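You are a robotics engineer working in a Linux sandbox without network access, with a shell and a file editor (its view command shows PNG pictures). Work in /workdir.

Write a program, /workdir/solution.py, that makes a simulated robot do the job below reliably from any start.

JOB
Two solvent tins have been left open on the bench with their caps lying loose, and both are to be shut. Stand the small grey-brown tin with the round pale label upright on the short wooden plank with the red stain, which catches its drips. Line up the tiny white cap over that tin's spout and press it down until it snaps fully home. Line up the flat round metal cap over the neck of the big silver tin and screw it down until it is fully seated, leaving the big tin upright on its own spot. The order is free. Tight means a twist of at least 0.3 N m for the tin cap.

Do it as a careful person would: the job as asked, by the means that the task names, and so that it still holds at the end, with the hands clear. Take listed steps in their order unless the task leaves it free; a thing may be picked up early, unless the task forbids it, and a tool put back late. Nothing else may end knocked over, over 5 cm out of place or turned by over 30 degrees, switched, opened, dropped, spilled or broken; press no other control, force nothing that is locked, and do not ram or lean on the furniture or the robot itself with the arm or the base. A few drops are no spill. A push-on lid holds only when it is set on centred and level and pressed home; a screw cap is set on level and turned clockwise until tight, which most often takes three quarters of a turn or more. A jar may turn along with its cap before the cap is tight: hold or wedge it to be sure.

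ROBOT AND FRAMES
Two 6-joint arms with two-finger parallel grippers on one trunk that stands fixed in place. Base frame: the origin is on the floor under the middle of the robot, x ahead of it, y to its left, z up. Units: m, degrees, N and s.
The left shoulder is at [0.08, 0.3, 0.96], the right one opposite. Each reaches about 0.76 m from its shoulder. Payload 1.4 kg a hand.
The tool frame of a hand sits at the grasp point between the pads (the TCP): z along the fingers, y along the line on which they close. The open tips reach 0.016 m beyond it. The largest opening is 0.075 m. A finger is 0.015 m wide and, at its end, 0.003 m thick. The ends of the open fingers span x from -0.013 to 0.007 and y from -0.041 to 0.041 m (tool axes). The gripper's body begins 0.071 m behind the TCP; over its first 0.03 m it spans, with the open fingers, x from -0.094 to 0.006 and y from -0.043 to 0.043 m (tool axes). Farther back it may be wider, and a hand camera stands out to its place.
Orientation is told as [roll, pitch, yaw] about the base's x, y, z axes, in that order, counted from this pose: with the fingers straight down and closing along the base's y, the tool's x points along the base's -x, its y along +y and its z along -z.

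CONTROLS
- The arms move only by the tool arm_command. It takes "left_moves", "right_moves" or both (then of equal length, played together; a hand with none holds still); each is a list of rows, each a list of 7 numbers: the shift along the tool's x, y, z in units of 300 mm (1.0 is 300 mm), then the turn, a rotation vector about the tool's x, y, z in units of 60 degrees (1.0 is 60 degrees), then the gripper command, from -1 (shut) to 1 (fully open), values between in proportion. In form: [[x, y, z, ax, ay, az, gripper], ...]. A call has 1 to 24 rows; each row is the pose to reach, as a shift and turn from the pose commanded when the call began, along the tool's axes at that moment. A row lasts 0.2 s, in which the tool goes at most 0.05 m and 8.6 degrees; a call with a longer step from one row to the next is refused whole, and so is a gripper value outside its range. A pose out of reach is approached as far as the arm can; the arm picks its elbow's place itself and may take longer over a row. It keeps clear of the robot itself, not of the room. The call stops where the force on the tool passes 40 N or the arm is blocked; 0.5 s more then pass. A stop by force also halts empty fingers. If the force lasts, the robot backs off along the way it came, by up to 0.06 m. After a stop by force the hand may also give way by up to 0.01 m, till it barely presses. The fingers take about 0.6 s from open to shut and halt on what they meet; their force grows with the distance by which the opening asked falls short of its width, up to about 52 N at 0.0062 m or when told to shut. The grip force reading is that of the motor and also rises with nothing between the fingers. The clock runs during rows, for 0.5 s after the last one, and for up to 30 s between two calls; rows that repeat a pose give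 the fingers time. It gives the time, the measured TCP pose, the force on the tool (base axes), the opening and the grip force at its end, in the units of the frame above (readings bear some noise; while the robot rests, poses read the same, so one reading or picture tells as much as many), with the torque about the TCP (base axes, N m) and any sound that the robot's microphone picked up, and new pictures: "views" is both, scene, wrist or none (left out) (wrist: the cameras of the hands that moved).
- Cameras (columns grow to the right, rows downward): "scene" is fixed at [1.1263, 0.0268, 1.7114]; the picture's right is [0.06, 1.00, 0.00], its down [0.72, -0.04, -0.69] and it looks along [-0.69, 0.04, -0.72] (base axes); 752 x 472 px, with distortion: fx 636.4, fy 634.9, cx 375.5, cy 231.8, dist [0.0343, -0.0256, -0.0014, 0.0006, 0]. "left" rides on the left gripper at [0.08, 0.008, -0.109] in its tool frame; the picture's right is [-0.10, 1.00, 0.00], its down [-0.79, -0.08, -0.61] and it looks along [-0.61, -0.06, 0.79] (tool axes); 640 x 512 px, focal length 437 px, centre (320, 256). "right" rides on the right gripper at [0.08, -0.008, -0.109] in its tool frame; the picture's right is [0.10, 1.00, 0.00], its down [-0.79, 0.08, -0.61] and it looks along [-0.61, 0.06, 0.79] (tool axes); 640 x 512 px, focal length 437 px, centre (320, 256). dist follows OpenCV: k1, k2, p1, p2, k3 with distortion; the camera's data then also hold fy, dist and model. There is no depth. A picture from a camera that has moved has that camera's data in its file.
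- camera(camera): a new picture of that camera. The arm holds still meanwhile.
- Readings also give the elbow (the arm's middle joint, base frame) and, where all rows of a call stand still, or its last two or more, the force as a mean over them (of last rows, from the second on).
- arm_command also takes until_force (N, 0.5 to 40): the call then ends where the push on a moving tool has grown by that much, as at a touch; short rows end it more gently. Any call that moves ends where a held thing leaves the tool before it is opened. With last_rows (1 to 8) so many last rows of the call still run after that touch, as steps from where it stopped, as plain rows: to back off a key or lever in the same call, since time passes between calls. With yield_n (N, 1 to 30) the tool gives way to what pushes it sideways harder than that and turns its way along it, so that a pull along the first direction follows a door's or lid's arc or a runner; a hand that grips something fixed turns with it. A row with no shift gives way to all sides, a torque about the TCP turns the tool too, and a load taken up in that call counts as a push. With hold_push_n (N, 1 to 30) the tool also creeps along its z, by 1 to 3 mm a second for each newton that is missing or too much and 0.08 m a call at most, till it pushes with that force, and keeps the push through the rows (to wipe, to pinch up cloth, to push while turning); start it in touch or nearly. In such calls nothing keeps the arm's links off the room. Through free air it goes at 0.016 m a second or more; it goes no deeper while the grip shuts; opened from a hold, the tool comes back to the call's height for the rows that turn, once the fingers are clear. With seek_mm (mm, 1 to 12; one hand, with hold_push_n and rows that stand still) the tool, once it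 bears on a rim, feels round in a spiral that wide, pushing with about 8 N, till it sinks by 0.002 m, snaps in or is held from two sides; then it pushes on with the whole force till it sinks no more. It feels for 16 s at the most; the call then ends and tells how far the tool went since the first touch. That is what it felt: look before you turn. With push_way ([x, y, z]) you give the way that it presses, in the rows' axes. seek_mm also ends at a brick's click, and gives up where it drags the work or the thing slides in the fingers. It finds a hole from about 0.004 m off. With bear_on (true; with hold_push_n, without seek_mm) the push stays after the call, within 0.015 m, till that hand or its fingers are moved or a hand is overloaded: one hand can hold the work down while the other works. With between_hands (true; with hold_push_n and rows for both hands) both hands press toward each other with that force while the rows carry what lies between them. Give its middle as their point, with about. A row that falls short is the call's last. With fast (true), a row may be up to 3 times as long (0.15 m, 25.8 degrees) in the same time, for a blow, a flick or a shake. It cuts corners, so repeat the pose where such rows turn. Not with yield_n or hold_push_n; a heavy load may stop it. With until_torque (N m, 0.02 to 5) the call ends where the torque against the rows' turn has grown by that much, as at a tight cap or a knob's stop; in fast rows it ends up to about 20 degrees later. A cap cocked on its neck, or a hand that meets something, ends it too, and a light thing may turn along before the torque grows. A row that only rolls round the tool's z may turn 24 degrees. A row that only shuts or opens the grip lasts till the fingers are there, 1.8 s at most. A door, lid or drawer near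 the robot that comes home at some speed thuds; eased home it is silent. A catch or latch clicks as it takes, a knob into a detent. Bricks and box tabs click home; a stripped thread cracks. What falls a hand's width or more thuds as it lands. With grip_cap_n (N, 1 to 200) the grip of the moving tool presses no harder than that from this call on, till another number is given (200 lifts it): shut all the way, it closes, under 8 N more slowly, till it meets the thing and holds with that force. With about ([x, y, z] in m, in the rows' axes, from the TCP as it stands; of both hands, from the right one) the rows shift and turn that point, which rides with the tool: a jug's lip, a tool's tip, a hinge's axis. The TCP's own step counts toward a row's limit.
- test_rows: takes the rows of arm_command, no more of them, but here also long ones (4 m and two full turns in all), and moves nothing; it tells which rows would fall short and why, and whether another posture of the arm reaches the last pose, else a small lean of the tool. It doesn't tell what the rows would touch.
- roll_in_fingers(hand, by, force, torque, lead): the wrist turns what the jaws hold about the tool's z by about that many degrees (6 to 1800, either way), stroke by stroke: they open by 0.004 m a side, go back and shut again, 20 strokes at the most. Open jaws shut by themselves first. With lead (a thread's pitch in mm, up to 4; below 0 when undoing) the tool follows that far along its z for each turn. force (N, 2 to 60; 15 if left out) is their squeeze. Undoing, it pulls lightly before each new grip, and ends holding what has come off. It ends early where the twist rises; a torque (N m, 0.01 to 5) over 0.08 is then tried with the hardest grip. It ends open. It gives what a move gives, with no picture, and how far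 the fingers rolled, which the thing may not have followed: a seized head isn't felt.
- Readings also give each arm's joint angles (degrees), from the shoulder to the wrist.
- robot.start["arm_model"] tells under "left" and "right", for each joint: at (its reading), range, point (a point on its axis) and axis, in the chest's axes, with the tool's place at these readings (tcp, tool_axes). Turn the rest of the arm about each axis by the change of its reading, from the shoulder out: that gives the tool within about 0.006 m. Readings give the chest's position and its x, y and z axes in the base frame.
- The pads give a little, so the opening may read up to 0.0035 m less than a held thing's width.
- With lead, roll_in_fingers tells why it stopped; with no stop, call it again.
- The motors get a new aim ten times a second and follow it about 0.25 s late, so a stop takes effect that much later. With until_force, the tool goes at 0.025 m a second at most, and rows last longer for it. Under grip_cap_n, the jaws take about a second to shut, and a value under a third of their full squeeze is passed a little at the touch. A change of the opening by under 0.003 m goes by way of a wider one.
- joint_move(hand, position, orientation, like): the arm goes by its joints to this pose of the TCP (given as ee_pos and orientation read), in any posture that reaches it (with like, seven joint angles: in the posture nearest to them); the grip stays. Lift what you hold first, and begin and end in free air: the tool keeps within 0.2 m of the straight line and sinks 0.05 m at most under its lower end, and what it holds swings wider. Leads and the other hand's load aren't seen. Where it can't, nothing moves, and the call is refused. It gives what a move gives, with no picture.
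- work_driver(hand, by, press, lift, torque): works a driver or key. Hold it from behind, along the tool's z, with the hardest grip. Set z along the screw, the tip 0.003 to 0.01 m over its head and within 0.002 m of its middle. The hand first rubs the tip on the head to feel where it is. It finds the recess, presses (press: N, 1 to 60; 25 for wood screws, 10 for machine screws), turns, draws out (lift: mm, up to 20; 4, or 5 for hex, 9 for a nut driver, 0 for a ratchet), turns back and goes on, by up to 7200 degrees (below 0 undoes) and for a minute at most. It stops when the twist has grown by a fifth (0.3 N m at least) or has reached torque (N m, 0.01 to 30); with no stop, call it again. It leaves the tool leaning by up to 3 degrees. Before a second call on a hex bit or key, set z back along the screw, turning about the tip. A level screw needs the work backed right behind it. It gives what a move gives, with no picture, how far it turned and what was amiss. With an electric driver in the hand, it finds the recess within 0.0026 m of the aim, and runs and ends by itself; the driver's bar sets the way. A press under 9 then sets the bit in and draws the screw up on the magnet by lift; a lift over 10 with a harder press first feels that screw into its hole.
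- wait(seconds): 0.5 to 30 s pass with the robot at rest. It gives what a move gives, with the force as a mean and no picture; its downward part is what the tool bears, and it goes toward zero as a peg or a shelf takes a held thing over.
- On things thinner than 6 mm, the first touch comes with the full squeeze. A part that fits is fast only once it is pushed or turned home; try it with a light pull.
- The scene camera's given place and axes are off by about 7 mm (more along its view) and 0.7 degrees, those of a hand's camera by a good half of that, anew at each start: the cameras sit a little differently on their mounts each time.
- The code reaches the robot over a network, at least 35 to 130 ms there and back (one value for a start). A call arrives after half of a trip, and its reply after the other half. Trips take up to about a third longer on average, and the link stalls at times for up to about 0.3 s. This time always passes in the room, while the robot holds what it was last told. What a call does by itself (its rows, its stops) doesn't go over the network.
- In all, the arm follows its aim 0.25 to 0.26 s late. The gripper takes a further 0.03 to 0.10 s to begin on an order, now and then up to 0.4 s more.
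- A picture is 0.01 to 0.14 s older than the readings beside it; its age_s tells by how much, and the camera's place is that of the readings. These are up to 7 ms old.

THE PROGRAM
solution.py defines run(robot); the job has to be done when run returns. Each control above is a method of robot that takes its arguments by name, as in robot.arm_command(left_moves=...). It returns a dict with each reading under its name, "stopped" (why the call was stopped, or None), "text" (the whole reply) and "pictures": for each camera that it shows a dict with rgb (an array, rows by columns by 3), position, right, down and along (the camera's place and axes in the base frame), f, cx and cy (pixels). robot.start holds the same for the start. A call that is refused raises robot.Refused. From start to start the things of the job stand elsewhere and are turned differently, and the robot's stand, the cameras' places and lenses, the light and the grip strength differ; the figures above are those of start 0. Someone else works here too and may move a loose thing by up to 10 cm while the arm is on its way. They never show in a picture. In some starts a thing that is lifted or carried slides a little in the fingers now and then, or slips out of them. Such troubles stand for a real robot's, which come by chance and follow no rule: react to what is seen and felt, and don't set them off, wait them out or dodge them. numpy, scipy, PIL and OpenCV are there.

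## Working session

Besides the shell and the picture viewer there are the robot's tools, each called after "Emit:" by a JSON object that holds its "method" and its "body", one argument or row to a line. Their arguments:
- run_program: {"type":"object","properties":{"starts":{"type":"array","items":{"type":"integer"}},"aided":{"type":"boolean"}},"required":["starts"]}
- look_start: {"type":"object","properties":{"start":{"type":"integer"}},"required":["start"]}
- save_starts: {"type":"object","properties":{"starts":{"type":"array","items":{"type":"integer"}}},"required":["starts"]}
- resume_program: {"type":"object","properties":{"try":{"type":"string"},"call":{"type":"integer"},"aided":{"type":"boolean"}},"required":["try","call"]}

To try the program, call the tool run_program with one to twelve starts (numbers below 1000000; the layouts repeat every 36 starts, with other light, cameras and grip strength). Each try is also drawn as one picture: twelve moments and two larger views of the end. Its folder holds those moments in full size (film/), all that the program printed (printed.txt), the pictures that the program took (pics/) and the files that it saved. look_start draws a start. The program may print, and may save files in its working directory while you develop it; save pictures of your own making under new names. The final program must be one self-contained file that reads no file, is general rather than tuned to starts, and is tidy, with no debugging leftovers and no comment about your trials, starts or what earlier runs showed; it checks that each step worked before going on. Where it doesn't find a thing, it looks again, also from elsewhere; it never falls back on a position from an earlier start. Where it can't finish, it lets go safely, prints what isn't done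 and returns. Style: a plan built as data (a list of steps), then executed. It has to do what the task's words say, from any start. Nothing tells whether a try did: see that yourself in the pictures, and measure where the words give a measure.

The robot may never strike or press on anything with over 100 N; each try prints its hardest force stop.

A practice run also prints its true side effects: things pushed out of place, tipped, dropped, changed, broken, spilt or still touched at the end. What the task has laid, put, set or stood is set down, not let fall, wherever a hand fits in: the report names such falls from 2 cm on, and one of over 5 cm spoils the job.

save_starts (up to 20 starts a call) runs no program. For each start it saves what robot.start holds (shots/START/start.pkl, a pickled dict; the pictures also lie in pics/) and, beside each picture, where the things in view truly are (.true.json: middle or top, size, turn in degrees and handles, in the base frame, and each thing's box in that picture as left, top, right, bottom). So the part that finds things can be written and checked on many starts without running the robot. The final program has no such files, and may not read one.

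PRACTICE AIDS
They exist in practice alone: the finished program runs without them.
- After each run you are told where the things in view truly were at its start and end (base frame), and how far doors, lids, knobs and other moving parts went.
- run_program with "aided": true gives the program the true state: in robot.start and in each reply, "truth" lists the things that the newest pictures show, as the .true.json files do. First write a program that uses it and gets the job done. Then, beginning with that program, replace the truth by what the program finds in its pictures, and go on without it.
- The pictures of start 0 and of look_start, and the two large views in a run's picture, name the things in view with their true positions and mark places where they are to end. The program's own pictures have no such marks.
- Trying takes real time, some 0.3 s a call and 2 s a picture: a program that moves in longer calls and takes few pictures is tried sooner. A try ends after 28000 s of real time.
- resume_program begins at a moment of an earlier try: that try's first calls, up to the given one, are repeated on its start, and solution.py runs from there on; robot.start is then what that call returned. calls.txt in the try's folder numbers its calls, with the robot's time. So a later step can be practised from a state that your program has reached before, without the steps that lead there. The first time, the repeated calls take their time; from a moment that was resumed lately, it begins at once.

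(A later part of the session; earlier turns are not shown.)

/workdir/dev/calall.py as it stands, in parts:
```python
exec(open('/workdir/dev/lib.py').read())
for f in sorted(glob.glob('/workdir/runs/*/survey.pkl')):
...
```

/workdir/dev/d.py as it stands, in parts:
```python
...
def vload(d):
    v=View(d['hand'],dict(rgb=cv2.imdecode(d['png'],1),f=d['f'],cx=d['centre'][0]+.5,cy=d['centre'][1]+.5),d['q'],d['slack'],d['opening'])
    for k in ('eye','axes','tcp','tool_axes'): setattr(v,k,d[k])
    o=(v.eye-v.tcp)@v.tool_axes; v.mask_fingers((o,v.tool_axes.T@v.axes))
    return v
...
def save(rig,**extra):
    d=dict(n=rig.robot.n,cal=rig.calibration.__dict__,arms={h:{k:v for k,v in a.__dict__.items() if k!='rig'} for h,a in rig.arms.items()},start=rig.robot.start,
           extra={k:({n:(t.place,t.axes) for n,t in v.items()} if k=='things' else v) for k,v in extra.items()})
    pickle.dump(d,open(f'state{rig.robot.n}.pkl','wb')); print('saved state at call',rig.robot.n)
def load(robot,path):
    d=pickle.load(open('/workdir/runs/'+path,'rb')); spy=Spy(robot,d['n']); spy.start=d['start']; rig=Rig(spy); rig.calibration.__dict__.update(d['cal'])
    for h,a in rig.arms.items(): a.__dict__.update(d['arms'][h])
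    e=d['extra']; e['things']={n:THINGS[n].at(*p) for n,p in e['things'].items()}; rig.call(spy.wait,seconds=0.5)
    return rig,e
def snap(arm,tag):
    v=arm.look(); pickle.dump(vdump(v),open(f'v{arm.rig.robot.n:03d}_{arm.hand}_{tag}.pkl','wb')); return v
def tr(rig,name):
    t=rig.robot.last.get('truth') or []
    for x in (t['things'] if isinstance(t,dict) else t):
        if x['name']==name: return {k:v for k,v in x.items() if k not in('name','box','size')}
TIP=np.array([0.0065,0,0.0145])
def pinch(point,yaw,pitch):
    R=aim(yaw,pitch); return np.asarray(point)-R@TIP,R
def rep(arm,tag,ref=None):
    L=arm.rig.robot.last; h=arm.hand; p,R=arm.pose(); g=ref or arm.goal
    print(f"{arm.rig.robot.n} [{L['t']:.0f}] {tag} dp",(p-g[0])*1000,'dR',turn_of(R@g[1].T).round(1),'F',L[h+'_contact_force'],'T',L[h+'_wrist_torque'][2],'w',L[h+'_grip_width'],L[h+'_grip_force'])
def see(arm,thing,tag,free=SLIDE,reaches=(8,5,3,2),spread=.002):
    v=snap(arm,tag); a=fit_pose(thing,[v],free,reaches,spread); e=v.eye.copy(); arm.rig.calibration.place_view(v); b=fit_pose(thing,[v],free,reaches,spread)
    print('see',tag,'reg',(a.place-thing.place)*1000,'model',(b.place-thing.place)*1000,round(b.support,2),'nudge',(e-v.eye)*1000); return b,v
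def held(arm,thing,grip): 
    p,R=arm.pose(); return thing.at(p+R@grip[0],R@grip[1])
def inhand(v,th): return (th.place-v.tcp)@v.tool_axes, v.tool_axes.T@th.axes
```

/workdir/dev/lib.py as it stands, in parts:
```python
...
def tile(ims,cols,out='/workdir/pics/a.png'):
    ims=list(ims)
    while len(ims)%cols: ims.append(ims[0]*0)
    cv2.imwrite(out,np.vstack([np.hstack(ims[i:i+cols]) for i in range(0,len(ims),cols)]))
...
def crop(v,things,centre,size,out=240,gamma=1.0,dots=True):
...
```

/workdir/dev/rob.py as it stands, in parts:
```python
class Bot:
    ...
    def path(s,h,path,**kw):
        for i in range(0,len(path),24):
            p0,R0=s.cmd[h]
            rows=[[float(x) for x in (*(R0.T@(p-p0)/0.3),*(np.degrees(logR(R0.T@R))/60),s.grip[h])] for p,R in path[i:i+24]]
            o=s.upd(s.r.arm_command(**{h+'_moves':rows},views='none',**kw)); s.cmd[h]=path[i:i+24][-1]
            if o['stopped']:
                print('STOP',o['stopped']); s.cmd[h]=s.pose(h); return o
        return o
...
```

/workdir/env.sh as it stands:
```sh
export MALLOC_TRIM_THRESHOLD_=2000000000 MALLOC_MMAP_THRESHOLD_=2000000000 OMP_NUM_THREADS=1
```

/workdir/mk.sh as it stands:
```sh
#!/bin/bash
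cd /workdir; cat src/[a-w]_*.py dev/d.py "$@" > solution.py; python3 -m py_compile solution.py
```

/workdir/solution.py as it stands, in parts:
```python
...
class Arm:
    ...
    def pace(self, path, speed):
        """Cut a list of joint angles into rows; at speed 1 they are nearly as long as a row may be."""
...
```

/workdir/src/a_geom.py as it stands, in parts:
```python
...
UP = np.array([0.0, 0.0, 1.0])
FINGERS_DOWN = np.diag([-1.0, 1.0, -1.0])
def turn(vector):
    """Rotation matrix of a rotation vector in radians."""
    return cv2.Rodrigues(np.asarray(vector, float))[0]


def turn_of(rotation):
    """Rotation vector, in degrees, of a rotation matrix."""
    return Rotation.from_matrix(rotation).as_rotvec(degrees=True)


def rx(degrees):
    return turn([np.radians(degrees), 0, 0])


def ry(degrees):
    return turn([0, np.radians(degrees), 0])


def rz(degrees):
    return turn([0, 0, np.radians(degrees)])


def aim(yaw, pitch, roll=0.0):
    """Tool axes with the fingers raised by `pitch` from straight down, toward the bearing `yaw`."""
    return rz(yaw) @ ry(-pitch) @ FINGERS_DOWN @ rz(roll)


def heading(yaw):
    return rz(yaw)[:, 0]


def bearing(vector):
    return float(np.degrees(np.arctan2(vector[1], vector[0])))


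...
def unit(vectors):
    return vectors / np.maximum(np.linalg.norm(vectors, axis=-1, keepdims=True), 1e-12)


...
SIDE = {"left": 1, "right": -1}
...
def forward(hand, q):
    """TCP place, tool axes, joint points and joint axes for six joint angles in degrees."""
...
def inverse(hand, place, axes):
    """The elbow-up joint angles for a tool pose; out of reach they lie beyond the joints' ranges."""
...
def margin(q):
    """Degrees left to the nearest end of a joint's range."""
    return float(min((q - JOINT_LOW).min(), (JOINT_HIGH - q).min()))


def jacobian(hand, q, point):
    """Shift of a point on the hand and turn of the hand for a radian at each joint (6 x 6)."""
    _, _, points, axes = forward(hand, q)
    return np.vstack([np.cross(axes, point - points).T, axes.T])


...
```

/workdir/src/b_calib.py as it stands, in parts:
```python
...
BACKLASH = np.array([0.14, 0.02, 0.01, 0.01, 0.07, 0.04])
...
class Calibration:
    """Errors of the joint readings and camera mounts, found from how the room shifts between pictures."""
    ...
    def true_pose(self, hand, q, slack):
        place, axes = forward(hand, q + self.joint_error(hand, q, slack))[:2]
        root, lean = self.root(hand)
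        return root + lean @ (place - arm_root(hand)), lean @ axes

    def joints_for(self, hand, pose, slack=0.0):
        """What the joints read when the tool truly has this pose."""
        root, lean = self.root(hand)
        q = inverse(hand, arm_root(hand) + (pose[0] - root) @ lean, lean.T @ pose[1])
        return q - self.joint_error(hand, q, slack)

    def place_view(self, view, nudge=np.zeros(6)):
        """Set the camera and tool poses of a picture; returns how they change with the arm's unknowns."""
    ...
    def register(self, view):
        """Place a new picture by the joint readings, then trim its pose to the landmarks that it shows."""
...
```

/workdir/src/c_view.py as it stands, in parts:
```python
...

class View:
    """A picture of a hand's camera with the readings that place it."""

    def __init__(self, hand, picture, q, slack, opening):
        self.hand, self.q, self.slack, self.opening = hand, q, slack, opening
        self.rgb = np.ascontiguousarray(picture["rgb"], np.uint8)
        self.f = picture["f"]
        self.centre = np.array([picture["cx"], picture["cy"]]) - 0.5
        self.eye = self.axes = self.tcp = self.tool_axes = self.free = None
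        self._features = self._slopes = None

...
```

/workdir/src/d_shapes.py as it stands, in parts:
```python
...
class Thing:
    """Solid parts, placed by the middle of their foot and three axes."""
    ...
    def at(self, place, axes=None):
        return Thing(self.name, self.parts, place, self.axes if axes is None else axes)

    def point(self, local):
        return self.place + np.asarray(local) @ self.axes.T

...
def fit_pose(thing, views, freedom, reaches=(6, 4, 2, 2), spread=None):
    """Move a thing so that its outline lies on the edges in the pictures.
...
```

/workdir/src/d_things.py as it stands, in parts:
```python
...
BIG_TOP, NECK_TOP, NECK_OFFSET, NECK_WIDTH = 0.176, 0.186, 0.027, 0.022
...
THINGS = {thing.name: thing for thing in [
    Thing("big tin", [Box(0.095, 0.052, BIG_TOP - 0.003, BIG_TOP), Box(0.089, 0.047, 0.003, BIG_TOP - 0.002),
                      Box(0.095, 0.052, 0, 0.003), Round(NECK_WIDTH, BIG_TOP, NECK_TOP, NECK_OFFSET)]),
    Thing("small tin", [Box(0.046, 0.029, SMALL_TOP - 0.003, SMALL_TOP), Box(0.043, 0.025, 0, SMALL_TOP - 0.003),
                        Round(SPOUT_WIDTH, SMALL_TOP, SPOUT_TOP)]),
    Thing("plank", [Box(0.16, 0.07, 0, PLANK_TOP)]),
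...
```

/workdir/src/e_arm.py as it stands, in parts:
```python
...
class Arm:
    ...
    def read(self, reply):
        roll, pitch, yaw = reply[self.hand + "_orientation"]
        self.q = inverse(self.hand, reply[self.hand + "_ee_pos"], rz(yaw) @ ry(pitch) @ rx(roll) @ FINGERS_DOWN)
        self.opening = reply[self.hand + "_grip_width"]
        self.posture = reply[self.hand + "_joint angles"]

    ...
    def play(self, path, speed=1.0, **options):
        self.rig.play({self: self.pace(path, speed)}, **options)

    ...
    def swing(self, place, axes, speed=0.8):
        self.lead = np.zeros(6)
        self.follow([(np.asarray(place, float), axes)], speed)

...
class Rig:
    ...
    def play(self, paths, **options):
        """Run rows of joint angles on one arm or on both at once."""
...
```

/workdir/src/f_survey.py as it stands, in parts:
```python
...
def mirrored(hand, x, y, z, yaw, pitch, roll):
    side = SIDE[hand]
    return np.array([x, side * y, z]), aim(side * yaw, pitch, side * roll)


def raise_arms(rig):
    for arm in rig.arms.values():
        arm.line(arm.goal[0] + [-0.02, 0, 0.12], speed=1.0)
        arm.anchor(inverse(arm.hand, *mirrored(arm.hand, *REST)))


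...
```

Emit:
{"method": "resume_program", "body": {
  "try": "013_start26",
  "call": 60,
  "aided": true
}}

```text
start 26: the program ran to its end; ended at 91 s after 38 calls; force stops 0; side effects: none; picture: runs/014_start26/film.png
truly, at the start (base frame, m): naphtha tin middle [0.52, 0.03, 0.962], turned -90.0 degrees; finish test plank middle [0.498, 0.31, 0.91], turned -110.0 degrees; thinner tin middle [0.54, -0.17, 0.993], turned -90.0 degrees; spout cap middle [0.47, 0.1, 0.908], turned -90.0 degrees; tin cap middle [0.48, -0.07, 0.906], turned -90.0 degrees; nine volt battery middle [0.71, 0.185, 0.924], turned -90.0 degrees; grimy bridge cover middle [0.725, 0.35, 0.908], turned -78.0 degrees; spare pickup middle [0.73, 0.25, 0.908], turned -82.0 degrees; solder spool middle [0.72, -0.18, 0.917], turned -150.0 degrees
truly, at the end (base frame, m): naphtha tin middle [0.52, 0.03, 0.962], turned -90.0 degrees; finish test plank middle [0.498, 0.31, 0.91], turned -110.0 degrees; thinner tin middle [0.54, -0.17, 0.993], turned -90.0 degrees; spout cap middle [0.526, 0.029, 1.029], turned -94.0 degrees; tin cap middle [0.48, -0.07, 0.906], turned -90.0 degrees; nine volt battery middle [0.71, 0.185, 0.924], turned -90.0 degrees; wiring block middle [0.73, -0.085, 0.916], turned -90.0 degrees; black probe lead middle [0.755, -0.002, 0.903]; red probe lead middle [0.753, 0.095, 0.903]; nine volt battery middle [0.77, 0.185, 0.924], turned -80.0 degrees; solder spool middle [0.72, -0.18, 0.917], turned -150.0 degrees; spare pickup middle [0.73, 0.25, 0.908], turned -82.0 degrees; brass wool pot middle [0.82, -0.19, 0.913], turned -90.0 degrees; black test probe middle [0.896, -0.028, 0.905], turned -90.0 degrees; grimy bridge cover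 middle [0.725, 0.35, 0.908], turned -78.0 degrees; red test probe middle [0.896, 0.125, 0.905], turned -90.0 degrees
truly, parts that move: meter dial turns from 0 (shut) to 100 (open) degrees: 0 at the start, 0 to 0 on the way, 0 at the end
 0, 'foot_top_z': [0.9, 1.025]}
73 [74] step 6 dp [  1.35  -0.2  -11.61] dR [0.1 0.2 0.2] F [5.4, -2.6, 3.4] T -0.02 w 0.0121 26.3
74 [74] step 7 dp [  1.06  -0.2  -11.43] dR [-0.3 -0.5  0.2] F [10.7, -5.5, 5.2] T -0.07 w 0.0121 26.7
75 [75] step 8 dp [  1.56  -0.4  -11.41] dR [-0.5 -0.8  0.1] F [6.1, -1.9, 4.1] T 0.0 w 0.0121 26.2
{'centre': [0.522, 0.03, 1.033], 'yaw': -90.0, 'tilt': 1, 'foot_top_z': [1.025, 1.041]} {'centre': [0.52, 0.03, 0.963], 'yaw': -90.0, 'tilt': 0, 'foot_top_z': [0.9, 1.025]}
78 [76] step 9 dp [  1.75  -0.66 -11.51] dR [-0.6 -1.1  0.2] F [5.3, -3.0, 4.2] T -0.04 w 0.0121 26.3
79 [77] step 10 dp [  2.41  -0.89 -11.81] dR [-0.7 -1.4  0.3] F [5.2, -2.9, 4.4] T -0.04 w 0.0121 26.3
80 [78] step 11 dp [  2.27  -0.87 -11.72] dR [-0.9 -1.7  0.2] F [4.8, -1.2, 4.2] T 0.0 w 0.0121 26.5
{'centre': [0.523, 0.029, 1.033], 'yaw': -90.0, 'tilt': 2, 'foot_top_z': [1.025, 1.041]} {'centre': [0.52, 0.03, 0.963], 'yaw': -90.0, 'tilt': 0, 'foot_top_z': [0.9, 1.025]}
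83 [79] push 2 dp [  1.32   1.91 -11.92] dR [-0.   0.2 -0. ] F [-2.5, 1.1, 0.6] T 0.04 w 0.0121 25.9
84 [80] push 4 dp [  2.2    1.99 -12.9 ] dR [ 0.1 -0.2  0.1] F [-3.1, 1.9, 3.1] T -0.04 w 0.0121 26.2
{'centre': [0.522, 0.03, 1.033], 'yaw': -90.0, 'tilt': 1, 'foot_top_z': [1.025, 1.041]} {'centre': [0.52, 0.03, 0.962], 'yaw': -90.0, 'tilt': 0, 'foot_top_z': [0.9, 1.025]}
86 [81] push 6 dp [  0.01  -1.8  -13.19] dR [ 0.2 -0.2 -0.2] F [2.9, -1.8, 7.0] T -0.01 w 0.0121 26.5
87 [82] push 8 dp [  0.17  -1.2  -13.99] dR [ 0.3 -0.  -0.3] F [-2.1, 2.1, 7.5] T -0.05 w 0.0121 25.9
88 [83] push 10 dp [ -0.02  -0.79 -14.8 ] dR [ 0.3  0.1 -0.2] F [-5.0, 2.4, 7.3] T -0.07 w 0.0121 26.4
{'centre': [0.522, 0.03, 1.033], 'yaw': -90.0, 'tilt': 0, 'foot_top_z': [1.025, 1.041]} {'centre': [0.52, 0.03, 0.962], 'yaw': -90.0, 'tilt': 0, 'foot_top_z': [0.9, 1.025]}
90 [84] push 12 dp [  0.26   0.78 -15.37] dR [ 0.2 -0.1 -0.1] F [0.7, -1.2, 12.4] T 0.02 w 0.0121 26.0
91 [85] push 14 dp [ -1.1   -0.57 -16.51] dR [ 0.4  0.4 -0.4] F [-3.7, 2.0, 12.2] T -0.01 w 0.0121 26.1
92 [86] push 16 dp [ -0.73   0.54 -17.1 ] dR [ 0.4  0.5 -0.3] F [1.6, 0.5, 17.2] T -0.01 w 0.0121 26.0
{'centre': [0.522, 0.03, 1.033], 'yaw': -90.0, 'tilt': 1, 'foot_top_z': [1.024, 1.041]} {'centre': [0.52, 0.03, 0.962], 'yaw': -90.0, 'tilt': 0, 'foot_top_z': [0.9, 1.025]}
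{'centre': [0.526, 0.029, 1.029], 'yaw': -94.0, 'tilt': 44, 'foot_top_z': [1.018, 1.04]} {'centre': [0.52, 0.03, 0.962], 'yaw': -90.0, 'tilt': 0, 'foot_top_z': [0.9, 1.025]}
```

```bash
cd /workdir; . env.sh; head -8 runs/014_start26/printed.txt | cut -c1-250; cat > dev/crops.py <<'E'
exec(open('/workdir/dev/lib.py').read())
# crops.py size px cols centre|tip files
ims=[]
for f in sys.argv[5:]:
    v=vload(pickle.load(open(f,'rb'))); c=v.tcp+v.tool_axes@TIP-[0,0,.005] if sys.argv[4]=='tip' else np.array(eval(sys.argv[4])); n=int(sys.argv[2])
    im=crop(v,[],c,float(sys.argv[1]),n,.8)
    if im is None: im=cv2.resize(v.rgb[::-1,::-1,::-1],(n,n))
    cv2.putText(im,os.path.basename(f)[:-4],(2,12),0,.45,(0,255,0)); ims.append(im)
tile(ims,int(sys.argv[3]))
E
python3 dev/crops.py .06 300 6 .525,.03,1.025 runs/014_start26/v*.pkl
```

```text
[ 24.78  20.36  66.13  56.15  27.17 -30.88]
66 [69] step 1 dp [1.41 1.15 0.7 ] dR [-0.3 -0.3  0.2] F [3.6, -3.3, 4.8] T 0.02 w 0.0121 26.4
67 [70] step 2 dp [ 0.47  3.24 -9.22] dR [0.3 0.7 0.2] F [-9.0, 4.7, -5.1] T 0.02 w 0.0121 26.2
68 [71] step 3 dp [ 0.91  0.18 -7.93] dR [ 0.2  0.2 -0.2] F [-6.8, 4.4, -4.8] T -0.09 w 0.0121 26.4
69 [71] step 4 dp [  0.98   0.19 -11.55] dR [ 0.1  0.3 -0.3] F [5.3, -3.2, 3.7] T -0.03 w 0.0121 26.3
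70 [72] step 5 dp [  0.97   0.1  -11.71] dR [ 0.2  0.2 -0.2] F [1.4, -0.5, 0.6] T -0.03 w 0.0121 26.3
{'centre': [0.522, 0.03, 1.033], 'yaw': -90.0, 'tilt': 0, 'foot_top_z': [1.025, 1.041]} {'centre': [0.52, 0.03, 0.962], 'yaw': -90.0, 'tilt': 0, 'foot_top_z': [0.9, 1.025]}
73 [74] step 6 dp [  1.35  -0.2  -11.61] dR [0.1 0.2 0.2] F [5.4, -2.6, 3.4] T -0.02 w 0.0121 26.3
```

View /workdir/pics/a.png

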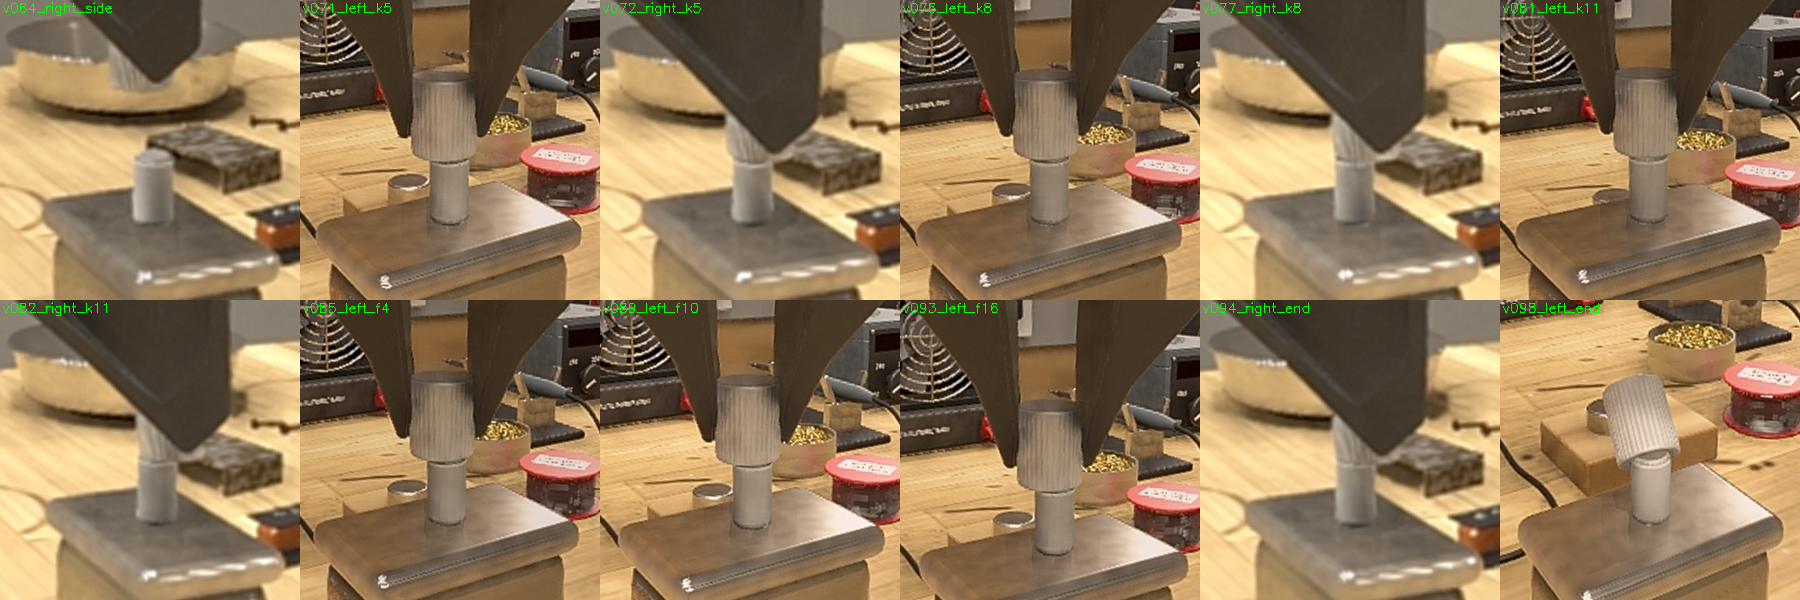

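```bash
cd /workdir; . env.sh
cat > dev/e9.py <<'E'
def run(robot):
    rig,e=load(robot,'012_start26/state32.pkl'); rng=np.random.default_rng(0); log=[]
    for h,P,R in (('left',[.5,.14,1.08],aim(-20,45)),('right',[.62,-.36,1.09],aim(-5,66))):
        a=rig.arms[h]; a.swing(P,R); P=np.array(P)
        lag={1:np.array([.2,.5,.35,.4,.25,.3]),-1:-np.array([.2,.6,.35,.5,.25,.3])}
        def go(p,rows,gain=.4):
            qt=a.joints_for((p,R)); d=qt-a.q; mv=np.abs(d)>np.array([.04,.05,.05,.08,.1,.1]); sg=np.where(d>0,1,-1)
            cmd=np.where(mv,qt+np.where(d>0,lag[1],lag[-1]),a.command); q0=a.q.copy(); c0=a.command.copy()
            start=np.where(mv,a.q+np.where(d>0,lag[1],lag[-1])*.7,a.command)
            rig.play({a:list(np.linspace(start,cmd,rows+1)[1:])}); log.append((h,rows,q0,c0,qt,cmd,a.q.copy()))
            for j in range(6):
                if mv[j]: lag[sg[j]][j]+=gain*(cmd[j]-a.q[j]-lag[sg[j]][j])
            return (forward(h,a.q)[0]-forward(h,qt)[0])*1000@rz(bearing(R[:,2]))
        for rows in (2,6,12):
            E=[]
            for k in range(8):
                p=P+np.r_[rng.uniform(-.002,.002,2),0]
                E.append(np.r_[go(p+UP*.008,3),go(p+UP*.004,2),go(p-UP*.003,rows)])
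            E=np.array(E); print(h,rows,'mean',E.mean(0),'std',E.std(0))
        E=[]
        for k in range(6):
            p=P+rng.uniform(-.015,.015,3); E.append([np.linalg.norm(go(p,4 if i==0 else 1)) for i in range(5)])
        print(np.array(E).T); print(lag)
    pickle.dump(log,open('log.pkl','wb'))
E
./mk.sh dev/e9.py
```

```text
(no output)
```

Emit:
{"method": "resume_program", "body": {
  "try": "012_start26",
  "call": 32
}}

```text
start 26: the program ran to its end; ended at 287 s after 207 calls; force stops 0; side effects: none; picture: runs/015_start26/film.png
truly, at the start (base frame, m): naphtha tin middle [0.52, 0.03, 0.962], turned -90.0 degrees; finish test plank middle [0.498, 0.31, 0.91], turned -110.0 degrees; thinner tin middle [0.54, -0.17, 0.993], turned -90.0 degrees; spout cap middle [0.47, 0.1, 0.908], turned -90.0 degrees; tin cap middle [0.48, -0.07, 0.906], turned -90.0 degrees; nine volt battery middle [0.71, 0.185, 0.924], turned -90.0 degrees; grimy bridge cover middle [0.725, 0.35, 0.908], turned -78.0 degrees; spare pickup middle [0.73, 0.25, 0.908], turned -82.0 degrees; solder spool middle [0.72, -0.18, 0.917], turned -150.0 degrees
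truly, at the end (base frame, m): naphtha tin middle [0.52, 0.03, 0.962], turned -90.0 degrees; finish test plank middle [0.498, 0.31, 0.91], turned -110.0 degrees; thinner tin middle [0.54, -0.17, 0.993], turned -90.0 degrees; spout cap middle [0.47, 0.1, 0.908], turned -90.0 degrees; iron cord middle [0.755, -0.379, 0.906]; tin cap middle [0.48, -0.07, 0.906], turned -90.0 degrees; nine volt battery middle [0.71, 0.185, 0.924], turned -90.0 degrees; solder spool middle [0.72, -0.18, 0.917], turned -150.0 degrees; red probe lead middle [0.753, 0.095, 0.903]; spare pickup middle [0.73, 0.25, 0.908], turned -82.0 degrees; nine volt battery middle [0.77, 0.185, 0.924], turned -80.0 degrees; brass wool pot middle [0.82, -0.19, 0.913], turned -90.0 degrees; soldering iron middle [0.919, -0.268, 0.943], turned -90.0 degrees; heat dial middle [0.909, -0.378, 0.929], turned to 0.0 degrees (shut 0.0, open 240.0); black probe lead middle [0.755, -0.002, 0.903]; soldering station switch middle [0.912, -0.434, 0.937], turned to -22.0 degrees (shut -22.0, open 22.0)
truly, parts that move: cleaner start button slides from 0 (shut) to 3 (open) mm: -0 at the start, -0 to -0 on the way, -0 at the end; heat dial turns from 0 (shut) to 240 (open) degrees: 0 at the start, 0 to 0 on the way, 0 at the end; soldering station switch turns from -22 (shut) to 22 (open) degrees: -22 at the start, -22 to -22 on the way, -22 at the end
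left 2 mean [-0.04  0.4  -0.51  0.38 -0.05 -0.54 -0.33 -0.17  0.2 ] std [0.57 0.8  0.63 0.64 0.5  2.92 0.73 0.5  1.16]
left 6 mean [ 0.    0.17  0.01  0.43 -0.27 -0.38 -0.24 -0.18  0.21] std [0.53 0.89 0.7  0.67 0.88 1.24 0.42 0.68 0.94]
left 12 mean [-0.06  0.07 -0.01  0.26  0.15 -0.15 -0.26 -0.07  0.19] std [0.49 0.96 1.22 0.49 0.71 1.34 0.35 0.51 1.08]
[[4.02 2.64 2.59 1.39 1.33 2.22]
 [3.62 0.64 1.89 2.15 0.79 1.21]
 [1.83 4.26 1.67 2.51 2.08 1.68]
 [1.12 0.96 0.69 2.15 0.77 0.58]
 [1.43 3.36 0.6  2.62 1.64 0.4 ]]
{1: array([0.15, 0.33, 0.21, 0.38, 0.36, 0.28]), -1: array([-0.27, -0.69, -0.26, -0.19, -0.34, -0.28])}
right 2 mean [-0.07  0.27  0.04 -0.03 -0.02  0.47  0.2   0.21 -0.58] std [0.38 0.87 0.76 0.52 0.77 1.95 0.24 0.46 1.31]
right 6 mean [-0.04 -0.28 -0.01  0.53 -0.23 -0.46 -0.44 -0.05 -0.97] std [0.76 0.63 1.59 0.68 0.55 2.42 0.31 0.85 1.33]
right 12 mean [ 0.18  0.29 -0.23  0.51 -0.14 -0.6  -0.23  0.38  1.12] std [0.32 0.27 1.16 0.74 0.66 2.16 0.53 0.46 0.8 ]
[[1.95 1.03 3.25 1.81 2.44 2.87]
 [2.63 2.82 1.34 1.52 3.12 1.95]
 [4.74 1.21 1.26 0.97 5.11 0.75]
 [1.18 1.89 1.82 0.8  3.6  2.62]
 [3.68 3.02 0.82 2.85 0.41 0.66]]
{1: array([0.13, 0.72, 0.26, 0.58, 0.38, 0.3 ]), -1: array([-0.24, -0.69, -0.56, -0.42, -0.23, -0.38])}
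```

```bash
cd /workdir; . env.sh; cat > src/e_arm.py <<'E'


# ---------------------------------------------------------------- moving the arms

STIFFNESS = np.array([80.0, 80.0, 80.0, 10.0, 10.0, 10.0])  # N m per radian of lag at each joint
FRICTION_LAG = np.array([0.2, 0.6, 0.35, 0.42, 0.3, 0.3])  # degrees that a moving joint trails its command
STILL = np.array([0.04, 0.05, 0.05, 0.08, 0.1, 0.1])  # changes of a joint too small to ask for
WIDEST = 0.075


class Trouble(Exception):
    """A step did not go as planned."""


def between(start, end, share):
    """The pose at a share of the straight way between two poses."""
    return (start[0] + share * (end[0] - start[0]),
            turn(share * np.radians(turn_of(end[1] @ start[1].T))) @ start[1])


def row_count(start, end):
    """How many rows the way between two poses takes at nearly the highest speed."""
    return max(np.linalg.norm(end[0] - start[0]) / 0.033, np.linalg.norm(turn_of(end[1] @ start[1].T)) / 6.5)


def told_camera(picture):
    axes = np.array([picture["right"], picture["down"], picture["along"]]).T
    return np.array(picture["position"]), Rotation.from_matrix(axes).as_matrix()


class Arm:
    """One arm, told where to go in true poses. Its commands lead the joints by the lag learnt for each direction."""

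    def __init__(self, rig, hand):
        self.rig, self.hand = rig, hand
        self.q, self.slack = np.zeros(6), np.zeros(6)
        self.read(rig.robot.start)
        self.command, self.grip = self.q, 1.0
        self.way = np.ones(6, int)
        self.lag = np.array([-FRICTION_LAG, FRICTION_LAG])
        self.goal = self.pose()
        place, axes = forward(hand, self.q)[:2]
        eye, eye_axes = told_camera(rig.robot.start["pictures"][hand])
        self.told_mount = (place - eye) @ eye_axes, eye_axes.T @ axes

    def read(self, reply):
        roll, pitch, yaw = reply[self.hand + "_orientation"]
        self.set_joints(reply[self.hand + "_ee_pos"], rz(yaw) @ ry(pitch) @ rx(roll) @ FINGERS_DOWN)
        self.opening = reply[self.hand + "_grip_width"]
        self.posture = reply[self.hand + "_joint angles"]

    def set_joints(self, place, axes):
        q = inverse(self.hand, place, axes)
        self.q, self.slack = q, np.clip(self.slack + (q - self.q) / np.maximum(BACKLASH, 0.07), -1, 1)

    def pose(self):
        return self.rig.calibration.true_pose(self.hand, self.q, self.slack)

    def joints_for(self, pose):
        return self.rig.calibration.joints_for(self.hand, pose)

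    def commands(self, path, speed, load=0.0):
        """A command for each row along a list of true poses. `load` is more lag, to press with."""
        wanted = [self.joints_for(pose) for pose in path]
        if min(margin(q) for q in wanted) < -3:
            raise Trouble(f"the {self.hand} arm does not reach there")
        here = self.q - BACKLASH * self.slack
        last_moved, commands = here, []
        for start, end in zip([here] + wanted, wanted):
            length = max(row_count(forward(self.hand, start), forward(self.hand, end)), np.abs(end - start).max() / 6)
            for q in np.linspace(start, end, int(length / speed) + 2)[1:]:
                moving = np.abs(q - last_moved) > STILL
                self.way, last_moved = np.where(moving, q > last_moved, self.way), np.where(moving, q, last_moved)
                commands.append(q + BACKLASH * (2 * self.way - 1) + self.lag[self.way, range(6)] + load)
        self.goal = path[-1]
        return commands

    def rows(self, commands):
        place, axes = forward(self.hand, self.command)[:2]
        poses = [forward(self.hand, q)[:2] for q in commands]
        return [np.r_[(to - place) @ axes / 0.3, turn_of(axes.T @ to_axes) / 60, self.grip].tolist()
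                for to, to_axes in poses]

    def follow(self, path, speed=0.5, free=True, force=0.0, twist=0.0):
        """Go through true poses, in the end pressing down with the fingertips and twisting about the vertical.
        After a move that meets nothing, the lag of the joints is learnt."""
        place, axes = path[-1]
        lever = jacobian(self.hand, inverse(self.hand, place, axes), place + axes @ TIP)
        before = self.joints_for(self.pose())
        self.rig.play({self: self.commands(path, speed, np.degrees((twist * lever[5] - force * lever[2]) / STIFFNESS))})
        if free and not force and not twist:
            moved = np.abs(self.joints_for(self.goal) - before) > STILL
            lag = np.clip(self.command - self.q, -2.5 * FRICTION_LAG, 2.5 * FRICTION_LAG)
            self.lag[self.way, range(6)] += 0.3 * moved * (lag - self.lag[self.way, range(6)])

    def line(self, place, axes=None, speed=0.5, free=True):
        end = np.asarray(place, float), self.goal[1] if axes is None else axes
        count = int(row_count(self.goal, end) / speed) + 1
        self.follow([between(self.goal, end, (k + 1) / count) for k in range(count)], 2 * speed, free)

    def swing(self, place, axes, speed=0.8):
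        self.follow([(np.asarray(place, float), axes)], speed)

    def settle(self, across=0.001, height=0.0015, tries=5):
        for _ in range(tries):
            miss = self.pose()[0] - self.goal[0]
            if np.hypot(*miss[:2]) < across and abs(miss[2]) < height:
                break
            self.follow([self.goal])

    def open_to(self, width, force=None):
        self.grip = float(np.clip(2 * width / WIDEST - 1, -1, 1))
        self.rig.play({self: [self.command] * (1 if force is None else 4)}, **({} if force is None else {"grip_cap_n": force}))

    def look(self):
        picture = self.rig.robot.camera(camera=self.hand)["pictures"][self.hand]
        eye, eye_axes = told_camera(picture)
        self.set_joints(eye + eye_axes @ self.told_mount[0], eye_axes @ self.told_mount[1])
        view = View(self.hand, picture, self.q, self.slack, self.opening)
        self.rig.calibration.register(view)
        return view

    def anchor(self, q):
        """Go to joint angles by a call that names the pose outright, so that the command is known again."""
        place, axes = forward(self.hand, q)[:2]
        self.command = q
        self.rig.call(self.rig.robot.joint_move, hand=self.hand, position=place.tolist(), like=self.posture,
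                      orientation=Rotation.from_matrix(axes @ FINGERS_DOWN).as_euler("xyz", degrees=True).tolist())
        self.goal = self.pose()


class Rig:
    """The robot with its two arms."""

    def __init__(self, robot):
        self.robot = robot
        self.calibration = Calibration()
        self.arms = {hand: Arm(self, hand) for hand in SIDE}

    def call(self, control, **arguments):
        reply = control(**arguments)
        for arm in self.arms.values():
            arm.read(reply)
        return reply

    def play(self, commands, **options):
        """Run commands on one arm or on both at once, with rows put in where a step would be too long."""
        paths = {}
        for arm, path in commands.items():
            paths[arm] = [q for start, end in zip([arm.command] + path, path) for q in np.linspace(
                start, end, int(0.8 * row_count(forward(arm.hand, start), forward(arm.hand, end))) + 2)[1:]]
        length = max(len(path) for path in paths.values())
        for first in range(0, length, 24):
            parts = {arm: (path + path[-1:] * length)[first:min(first + 24, length)] for arm, path in paths.items()}
            moves = {arm.hand + "_moves": arm.rows(part) for arm, part in parts.items()}
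            for arm, part in parts.items():
                arm.command = part[-1]
            stopped = self.call(self.robot.arm_command, views="none", **moves, **options)["stopped"]
            if stopped:
                for arm in paths:
                    arm.command, arm.goal = arm.q, arm.pose()
                raise Trouble(f"a move was stopped: {stopped}")
E
python3 - <<'E'
s=open('src/c_view.py').read()
s=s.replace("\n\nclass View:","\nTIP = np.array([0.0065, 0.0, 0.0145])  # the corner of the fingertips that is lowest when they are pitched\n\n\nclass View:")
s=s.replace(")])\n\nTIP",")])\nTIP")
open('src/c_view.py','w').write(s)
s=open('src/f_survey.py').read()
s=s.replace('''        for arm in rig.arms.values():
            arm.goal = mirrored(arm.hand, *pose)
        rig.play({arm: arm.pace([arm.joints_for(arm.goal)] * 2, 1.0) for arm in rig.arms.values()})
''','''        rig.play({arm: arm.commands([mirrored(hand, *pose)] * 2, 1.0) for hand, arm in rig.arms.items()})
''').replace("speed=1.0)","speed=0.7, free=False)")
open('src/f_survey.py','w').write(s)
E
sed -i '/^TIP=/d' dev/d.py
cat > dev/e8.py <<'E'
def run(robot):
    rig,e=load(robot,'013_start26/state60.pkl'); T=e['things']; g=e['g']; a=rig.arms['left']; b=rig.arms['right']
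    b.swing(*pinch([.40,-.08,1.12],65,45)); b.swing(*pinch([.465,-.06,1.05],65,45)); snap(b,'side')
    p,R=a.goal; p=p+[.0028+.001,-.0025,-.0117]; u=heading(-28)
    for k,d in enumerate([-1,-1.4,-1.8,-2.2,-2.6,-3,-3.5]):
        q=p+u*d/1000; a.line(q+UP*.008); a.line(q-UP*.005,speed=.08,free=False); rep(a,f'peck {d}',(p,R)); print(tr(rig,'spout cap')); snap(a,f'k{k}'); snap(b,f'k{k}');print(tr(rig,'spout cap'),tr(rig,'naphtha tin'))
        if a.pose()[0][2]<p[2]-.002: break
    save(rig,things=T,g=g); here=a.pose()
    for f in (2,3,4,5,6,8,10,12,14,16):
        now=a.pose(); a.follow([(np.r_[here[0][:2],now[0][2]],R)],force=f); rep(a,f'push {f}',(p,R))
        if f in (4,8,12,16): snap(a,f'f{f}'); print(tr(rig,'spout cap'),tr(rig,'naphtha tin'))
    snap(b,'end'); a.follow([a.pose()],free=False); a.open_to(.04); a.line(a.goal[0]+UP*.02); snap(a,'end');print(tr(rig,'spout cap'),tr(rig,'naphtha tin'))
E
./mk.sh dev/e8.py
```

```text
(no output)
```

Emit:
{"method": "resume_program", "body": {
  "try": "013_start26",
  "call": 60,
  "aided": true
}}

```text
start 26: the program ran to its end; ended at 84 s after 27 calls; force stops 0; side effects: none; picture: runs/016_start26/film.png
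truly, at the start (base frame, m): naphtha tin middle [0.52, 0.03, 0.962], turned -90.0 degrees; finish test plank middle [0.498, 0.31, 0.91], turned -110.0 degrees; thinner tin middle [0.54, -0.17, 0.993], turned -90.0 degrees; spout cap middle [0.47, 0.1, 0.908], turned -90.0 degrees; tin cap middle [0.48, -0.07, 0.906], turned -90.0 degrees; nine volt battery middle [0.71, 0.185, 0.924], turned -90.0 degrees; grimy bridge cover middle [0.725, 0.35, 0.908], turned -78.0 degrees; spare pickup middle [0.73, 0.25, 0.908], turned -82.0 degrees; solder spool middle [0.72, -0.18, 0.917], turned -150.0 degrees
truly, at the end (base frame, m): naphtha tin middle [0.52, 0.03, 0.962], turned -90.0 degrees; finish test plank middle [0.498, 0.31, 0.91], turned -110.0 degrees; thinner tin middle [0.54, -0.17, 0.993], turned -90.0 degrees; spout cap middle [0.52, 0.03, 1.02], turned -90.0 degrees; tin cap middle [0.48, -0.07, 0.906], turned -90.0 degrees; nine volt battery middle [0.71, 0.185, 0.924], turned -90.0 degrees; wiring block middle [0.73, -0.085, 0.916], turned -90.0 degrees; black probe lead middle [0.755, -0.002, 0.903]; red probe lead middle [0.753, 0.095, 0.903]; nine volt battery middle [0.77, 0.185, 0.924], turned -80.0 degrees; solder spool middle [0.72, -0.18, 0.917], turned -150.0 degrees; spare pickup middle [0.73, 0.25, 0.908], turned -82.0 degrees; brass wool pot middle [0.82, -0.19, 0.913], turned -90.0 degrees; black test probe middle [0.896, -0.028, 0.905], turned -90.0 degrees; grimy bridge cover middle [0.725, 0.35, 0.908], turned -78.0 degrees; red test probe middle [0.896, 0.125, 0.905], turned -90.0 degrees
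truly, parts that move: meter dial turns from 0 (shut) to 100 (open) degrees: 0 at the start, 0 to 0 on the way, 0 at the end
66 [71] peck -1 dp [-0.95 -0.26 -6.91] dR [ 0.4  0.4 -0.3] F [4.8, -3.1, 4.1] T 0.02 w 0.012 26.7
{'centre': [0.52, 0.029, 1.026], 'yaw': -90.0, 'tilt': 0, 'foot_top_z': [1.018, 1.034]}
{'centre': [0.52, 0.029, 1.026], 'yaw': -90.0, 'tilt': 0, 'foot_top_z': [1.018, 1.034]} {'centre': [0.52, 0.03, 0.962], 'yaw': -90.0, 'tilt': 0, 'foot_top_z': [0.9, 1.025]}
saved state at call 68
69 [72] push 2 dp [ -3.21   0.42 -11.31] dR [ 0.4  0.7 -0.3] F [5.5, -2.9, 4.2] T -0.03 w 0.012 26.1
70 [73] push 3 dp [ -2.36   0.19 -12.17] dR [ 0.1 -0.  -0. ] F [5.5, -3.2, 5.5] T -0.05 w 0.012 26.8
71 [74] push 4 dp [ -2.38   0.26 -12.82] dR [0.1 0.3 0.1] F [0.8, -1.8, 5.6] T -0.02 w 0.012 26.3
{'centre': [0.52, 0.03, 1.021], 'yaw': -90.0, 'tilt': 0, 'foot_top_z': [1.013, 1.029]} {'centre': [0.52, 0.03, 0.962], 'yaw': -90.0, 'tilt': 0, 'foot_top_z': [0.9, 1.025]}
73 [75] push 5 dp [ -2.09   0.05 -13.33] dR [0.2 0.4 0. ] F [0.2, -0.9, 7.1] T 0.02 w 0.012 25.9
74 [76] push 6 dp [ -2.27   0.45 -13.39] dR [0.1 0.3 0. ] F [3.0, -3.2, 6.6] T 0.05 w 0.012 25.5
   >> 75 heard: snap
75 [76] push 8 dp [ -2.19   0.47 -14.95] dR [ 0.1  0.4 -0.2] F [1.7, -1.1, 9.6] T -0.01 w 0.012 26.7
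{'centre': [0.52, 0.03, 1.02], 'yaw': -90.0, 'tilt': 0, 'foot_top_z': [1.012, 1.028]} {'centre': [0.52, 0.03, 0.962], 'yaw': -90.0, 'tilt': 0, 'foot_top_z': [0.9, 1.025]}
77 [78] push 10 dp [ -3.06   1.01 -15.77] dR [0.1 0.1 0.1] F [-3.9, 3.9, 4.9] T -0.11 w 0.012 26.2
78 [78] push 12 dp [ -2.86   0.36 -16.33] dR [0.3 0.4 0. ] F [-1.4, 0.6, 11.7] T -0.03 w 0.012 26.0
{'centre': [0.52, 0.03, 1.02], 'yaw': -90.0, 'tilt': 0, 'foot_top_z': [1.012, 1.028]} {'centre': [0.52, 0.03, 0.962], 'yaw': -90.0, 'tilt': 0, 'foot_top_z': [0.9, 1.025]}
80 [79] push 14 dp [ -3.79   1.32 -17.48] dR [0.3 0.6 0.1] F [1.7, -1.3, 16.0] T 0.0 w 0.012 26.3
81 [80] push 16 dp [ -3.75   1.69 -18.58] dR [0.3 0.5 0.1] F [0.1, -0.3, 18.7] T 0.06 w 0.012 26.3
{'centre': [0.52, 0.03, 1.02], 'yaw': -90.0, 'tilt': 0, 'foot_top_z': [1.012, 1.028]} {'centre': [0.52, 0.03, 0.962], 'yaw': -90.0, 'tilt': 0, 'foot_top_z': [0.9, 1.025]}
{'centre': [0.52, 0.03, 1.02], 'yaw': -90.0, 'tilt': 0, 'foot_top_z': [1.012, 1.028]} {'centre': [0.52, 0.03, 0.962], 'yaw': -90.0, 'tilt': 0, 'foot_top_z': [0.9, 1.025]}
```

```bash
cd /workdir; . env.sh
cat >> dev/d.py <<'E'
def see(arm,thing,tag,reaches=(8,5,3,2),spread=.003):
    v=snap(arm,tag); u=unit(np.cross(UP,thing.place-v.eye)); free=np.c_[[u,UP],np.zeros((2,3))]; a=fit_pose(thing,[v],free,reaches,spread); e=v.eye.copy(); arm.rig.calibration.place_view(v); b=fit_pose(thing,[v],free,reaches,spread)
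    print('see',tag,'reg',free[:,:3]@(a.place-thing.place)*1000,'model',free[:,:3]@(b.place-thing.place)*1000,round(b.support,2)); return b,v
E
cat > dev/e10.py <<'E'
def run(robot):
    rig,e=load(robot,'012_start26/state32.pkl'); T=e['things']; a=rig.arms['right']; cap=T['metal cap']; tin=T['big tin']; yaw,pitch=26,45
    p,R=pinch(cap.place+[0,0,.0035],yaw,pitch)
    a.swing(p-heading(yaw)*.05+UP*.06,R); a.open_to(.055); cap,_=see(a,cap,'h1')
    a.line(p+UP*.02); rep(a,'above'); cap,_=see(a,cap,'h2')
    p,R=pinch(cap.place+[0,0,.0035],yaw,pitch); a.line(p,speed=.15); rep(a,'down'); a.settle(); rep(a,'settled'); cap,_=see(a,cap,'h3')
    a.open_to(0,25); rep(a,'shut'); cap,v=see(a,cap,'h4'); g=inhand(v,cap); print('in hand',g[0]*1000)
    a.line(p+UP*.03,speed=.3); c2,v=see(a,held(a,cap,g),'h5'); print('in hand',inhand(v,c2)[0]*1000)
    a.line(p+UP*.205-heading(yaw)*.02); 
    R=aim(12,pitch); top=tin.point([NECK_OFFSET,0,NECK_TOP]); neck=Thing('neck',THINGS['big tin'].parts[::3],tin.place,tin.axes)
    a.line(top+UP*.02-R@g[0]-heading(12)*.04,R); neck,_=see(a,neck,'s1'); top=neck.point([NECK_OFFSET,0,NECK_TOP])
    a.line(top+UP*.012-R@g[0]); rep(a,'over'); neck,v=see(a,neck,'s2'); c2,v=see(a,held(a,cap,g),'h6'); print('in hand',inhand(v,c2)[0]*1000,tr(rig,'tin cap'))
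    T['big tin']=tin.at(neck.place); save(rig,things=T,g=g)
    p=neck.point([NECK_OFFSET,0,NECK_TOP])-R@g[0]; u=heading(12)
    for k,d in enumerate([0,1,-1,2,-2,3,-3]):
        q=p+u*d/1000; a.line(q+UP*.008); a.line(q-UP*.005,speed=.08,free=False); rep(a,f'peck {d}',(p,R));  snap(a,f'k{k}'); print(tr(rig,'tin cap'))
        if a.pose()[0][2]<p[2]-.0015: break
    here=a.pose()
    for f in (2,4):
        now=a.pose(); a.follow([(np.r_[here[0][:2],now[0][2]],R)],force=f); rep(a,f'push {f}',(p,R))
    snap(a,'f'); print(tr(rig,'tin cap'));  save(rig,things=T,g=g); print(rig.robot.last.keys())
E
./mk.sh dev/e10.py
```

```text
(no output)
```

Emit:
{"method": "resume_program", "body": {
  "try": "012_start26",
  "call": 32,
  "aided": true
}}

```text
start 26: the program ran to its end; ended at 82 s after 44 calls; force stops 0; side effects: thinner tin/cap is still touched; picture: runs/017_start26/film.png
truly, at the start (base frame, m): naphtha tin middle [0.52, 0.03, 0.962], turned -90.0 degrees; finish test plank middle [0.498, 0.31, 0.91], turned -110.0 degrees; thinner tin middle [0.54, -0.17, 0.993], turned -90.0 degrees; spout cap middle [0.47, 0.1, 0.908], turned -90.0 degrees; tin cap middle [0.48, -0.07, 0.906], turned -90.0 degrees; nine volt battery middle [0.71, 0.185, 0.924], turned -90.0 degrees; grimy bridge cover middle [0.725, 0.35, 0.908], turned -78.0 degrees; spare pickup middle [0.73, 0.25, 0.908], turned -82.0 degrees; solder spool middle [0.72, -0.18, 0.917], turned -150.0 degrees
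truly, at the end (base frame, m): naphtha tin middle [0.52, 0.03, 0.962], turned -90.0 degrees; finish test plank middle [0.498, 0.31, 0.91], turned -110.0 degrees; thinner tin middle [0.54, -0.17, 0.993], turned -90.0 degrees; tin cap middle [0.537, -0.199, 1.092], turned -104.0 degrees; solder spool middle [0.72, -0.18, 0.917], turned -150.0 degrees; wiring block middle [0.73, -0.085, 0.916], turned -90.0 degrees; brass wool pot middle [0.82, -0.19, 0.913], turned -90.0 degrees; iron cord middle [0.755, -0.379, 0.906]; black probe lead middle [0.755, -0.002, 0.903]; soldering iron middle [0.919, -0.268, 0.943], turned -90.0 degrees; red probe lead middle [0.753, 0.095, 0.903]; iron stand middle [0.9, -0.265, 0.93], turned -90.0 degrees; black test probe middle [0.896, -0.028, 0.905], turned -90.0 degrees
.12 -2.03] dR [-0.2  0.2 -0.1] F [-4.0, -1.3, -3.8] T 0.02 w 0.0304 21.6
see s2 reg [-0.6   0.35] model [-0.57  0.05] 0.35
see h6 reg [-0.28  0.39] model [-0.18  0.09] 0.54
in hand [ 3.9  -1.08 17.33] {'centre': [0.538, -0.197, 1.1], 'yaw': -104.0, 'tilt': 0, 'foot_top_z': [1.094, 1.107]}
saved state at call 52
54 [59] peck 0 dp [-0.09 -0.56  1.39] dR [ 0.2 -0.8  0.1] F [4.5, 1.2, 3.9] T -0.03 w 0.0304 21.2
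{'centre': [0.539, -0.198, 1.092], 'yaw': -104.0, 'tilt': 1, 'foot_top_z': [1.086, 1.099]}
57 [62] peck 1 dp [1.11 0.69 1.21] dR [ 0.3 -1.  -0.2] F [5.3, 0.2, 5.0] T 0.04 w 0.0304 21.2
{'centre': [0.54, -0.197, 1.092], 'yaw': -104.0, 'tilt': 2, 'foot_top_z': [1.086, 1.099]}
60 [66] peck -1 dp [-1.11 -0.37  1.3 ] dR [ 0.2 -0.9  0.1] F [5.2, 0.7, 4.2] T -0.03 w 0.0304 21.2
{'centre': [0.538, -0.198, 1.092], 'yaw': -104.0, 'tilt': 1, 'foot_top_z': [1.086, 1.099]}
63 [70] peck 2 dp [1.41 1.51 1.29] dR [ 0.2 -0.8  0. ] F [3.9, 1.2, 2.9] T 0.03 w 0.0304 21.0
{'centre': [0.54, -0.196, 1.092], 'yaw': -104.0, 'tilt': 1, 'foot_top_z': [1.086, 1.099]}
66 [73] peck -2 dp [-1.11 -2.39  1.52] dR [ 0.  -1.1  0. ] F [5.1, 0.8, 5.3] T -0.02 w 0.0304 21.4
{'centre': [0.538, -0.201, 1.092], 'yaw': -104.0, 'tilt': 2, 'foot_top_z': [1.086, 1.099]}
69 [77] peck 3 dp [3.1  1.82 1.81] dR [ 0.1 -1.1 -0.1] F [5.8, -0.2, 4.4] T 0.02 w 0.0304 21.9
{'centre': [0.542, -0.196, 1.092], 'yaw': -104.0, 'tilt': 2, 'foot_top_z': [1.086, 1.099]}
72 [80] peck -3 dp [-1.13 -1.08  1.32] dR [ 0.2 -1.1  0. ] F [4.9, 1.2, 4.9] T -0.02 w 0.0304 21.5
{'centre': [0.538, -0.199, 1.092], 'yaw': -104.0, 'tilt': 2, 'foot_top_z': [1.086, 1.099]}
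74 [81] push 2 dp [-1.99 -1.74  0.99] dR [-0.1  0.  -0.1] F [-7.5, -0.8, -4.7] T 0.05 w 0.0304 21.2
75 [82] push 4 dp [-2.02 -2.01  0.66] dR [-0.1  0.4 -0. ] F [-0.8, 0.7, 3.3] T -0.02 w 0.0304 21.1
{'centre': [0.537, -0.199, 1.092], 'yaw': -104.0, 'tilt': 0, 'foot_top_z': [1.086, 1.098]}
saved state at call 76
dict_keys(['stopped', 'text', 't', 'left_ee_pos', 'left_orientation', 'left_contact_force', 'left_wrist_torque', 'left_grip_width', 'left_grip_force', 'left_joint angles', 'left_elbow', 'right_ee_pos', 'right_orientation', 'right_contact_force', 'right_wrist_torque', 'right_grip_width', 'right_grip_force', 'right_joint angles', 'right_elbow', "left joints allow a turn about the tool's z of", "right joints allow a turn about the tool's z of", 'chest position', 'chest axes', 'truth', 'pictures', 'arm_model', 'left_mean force', 'right_mean force', 'taken'])
```

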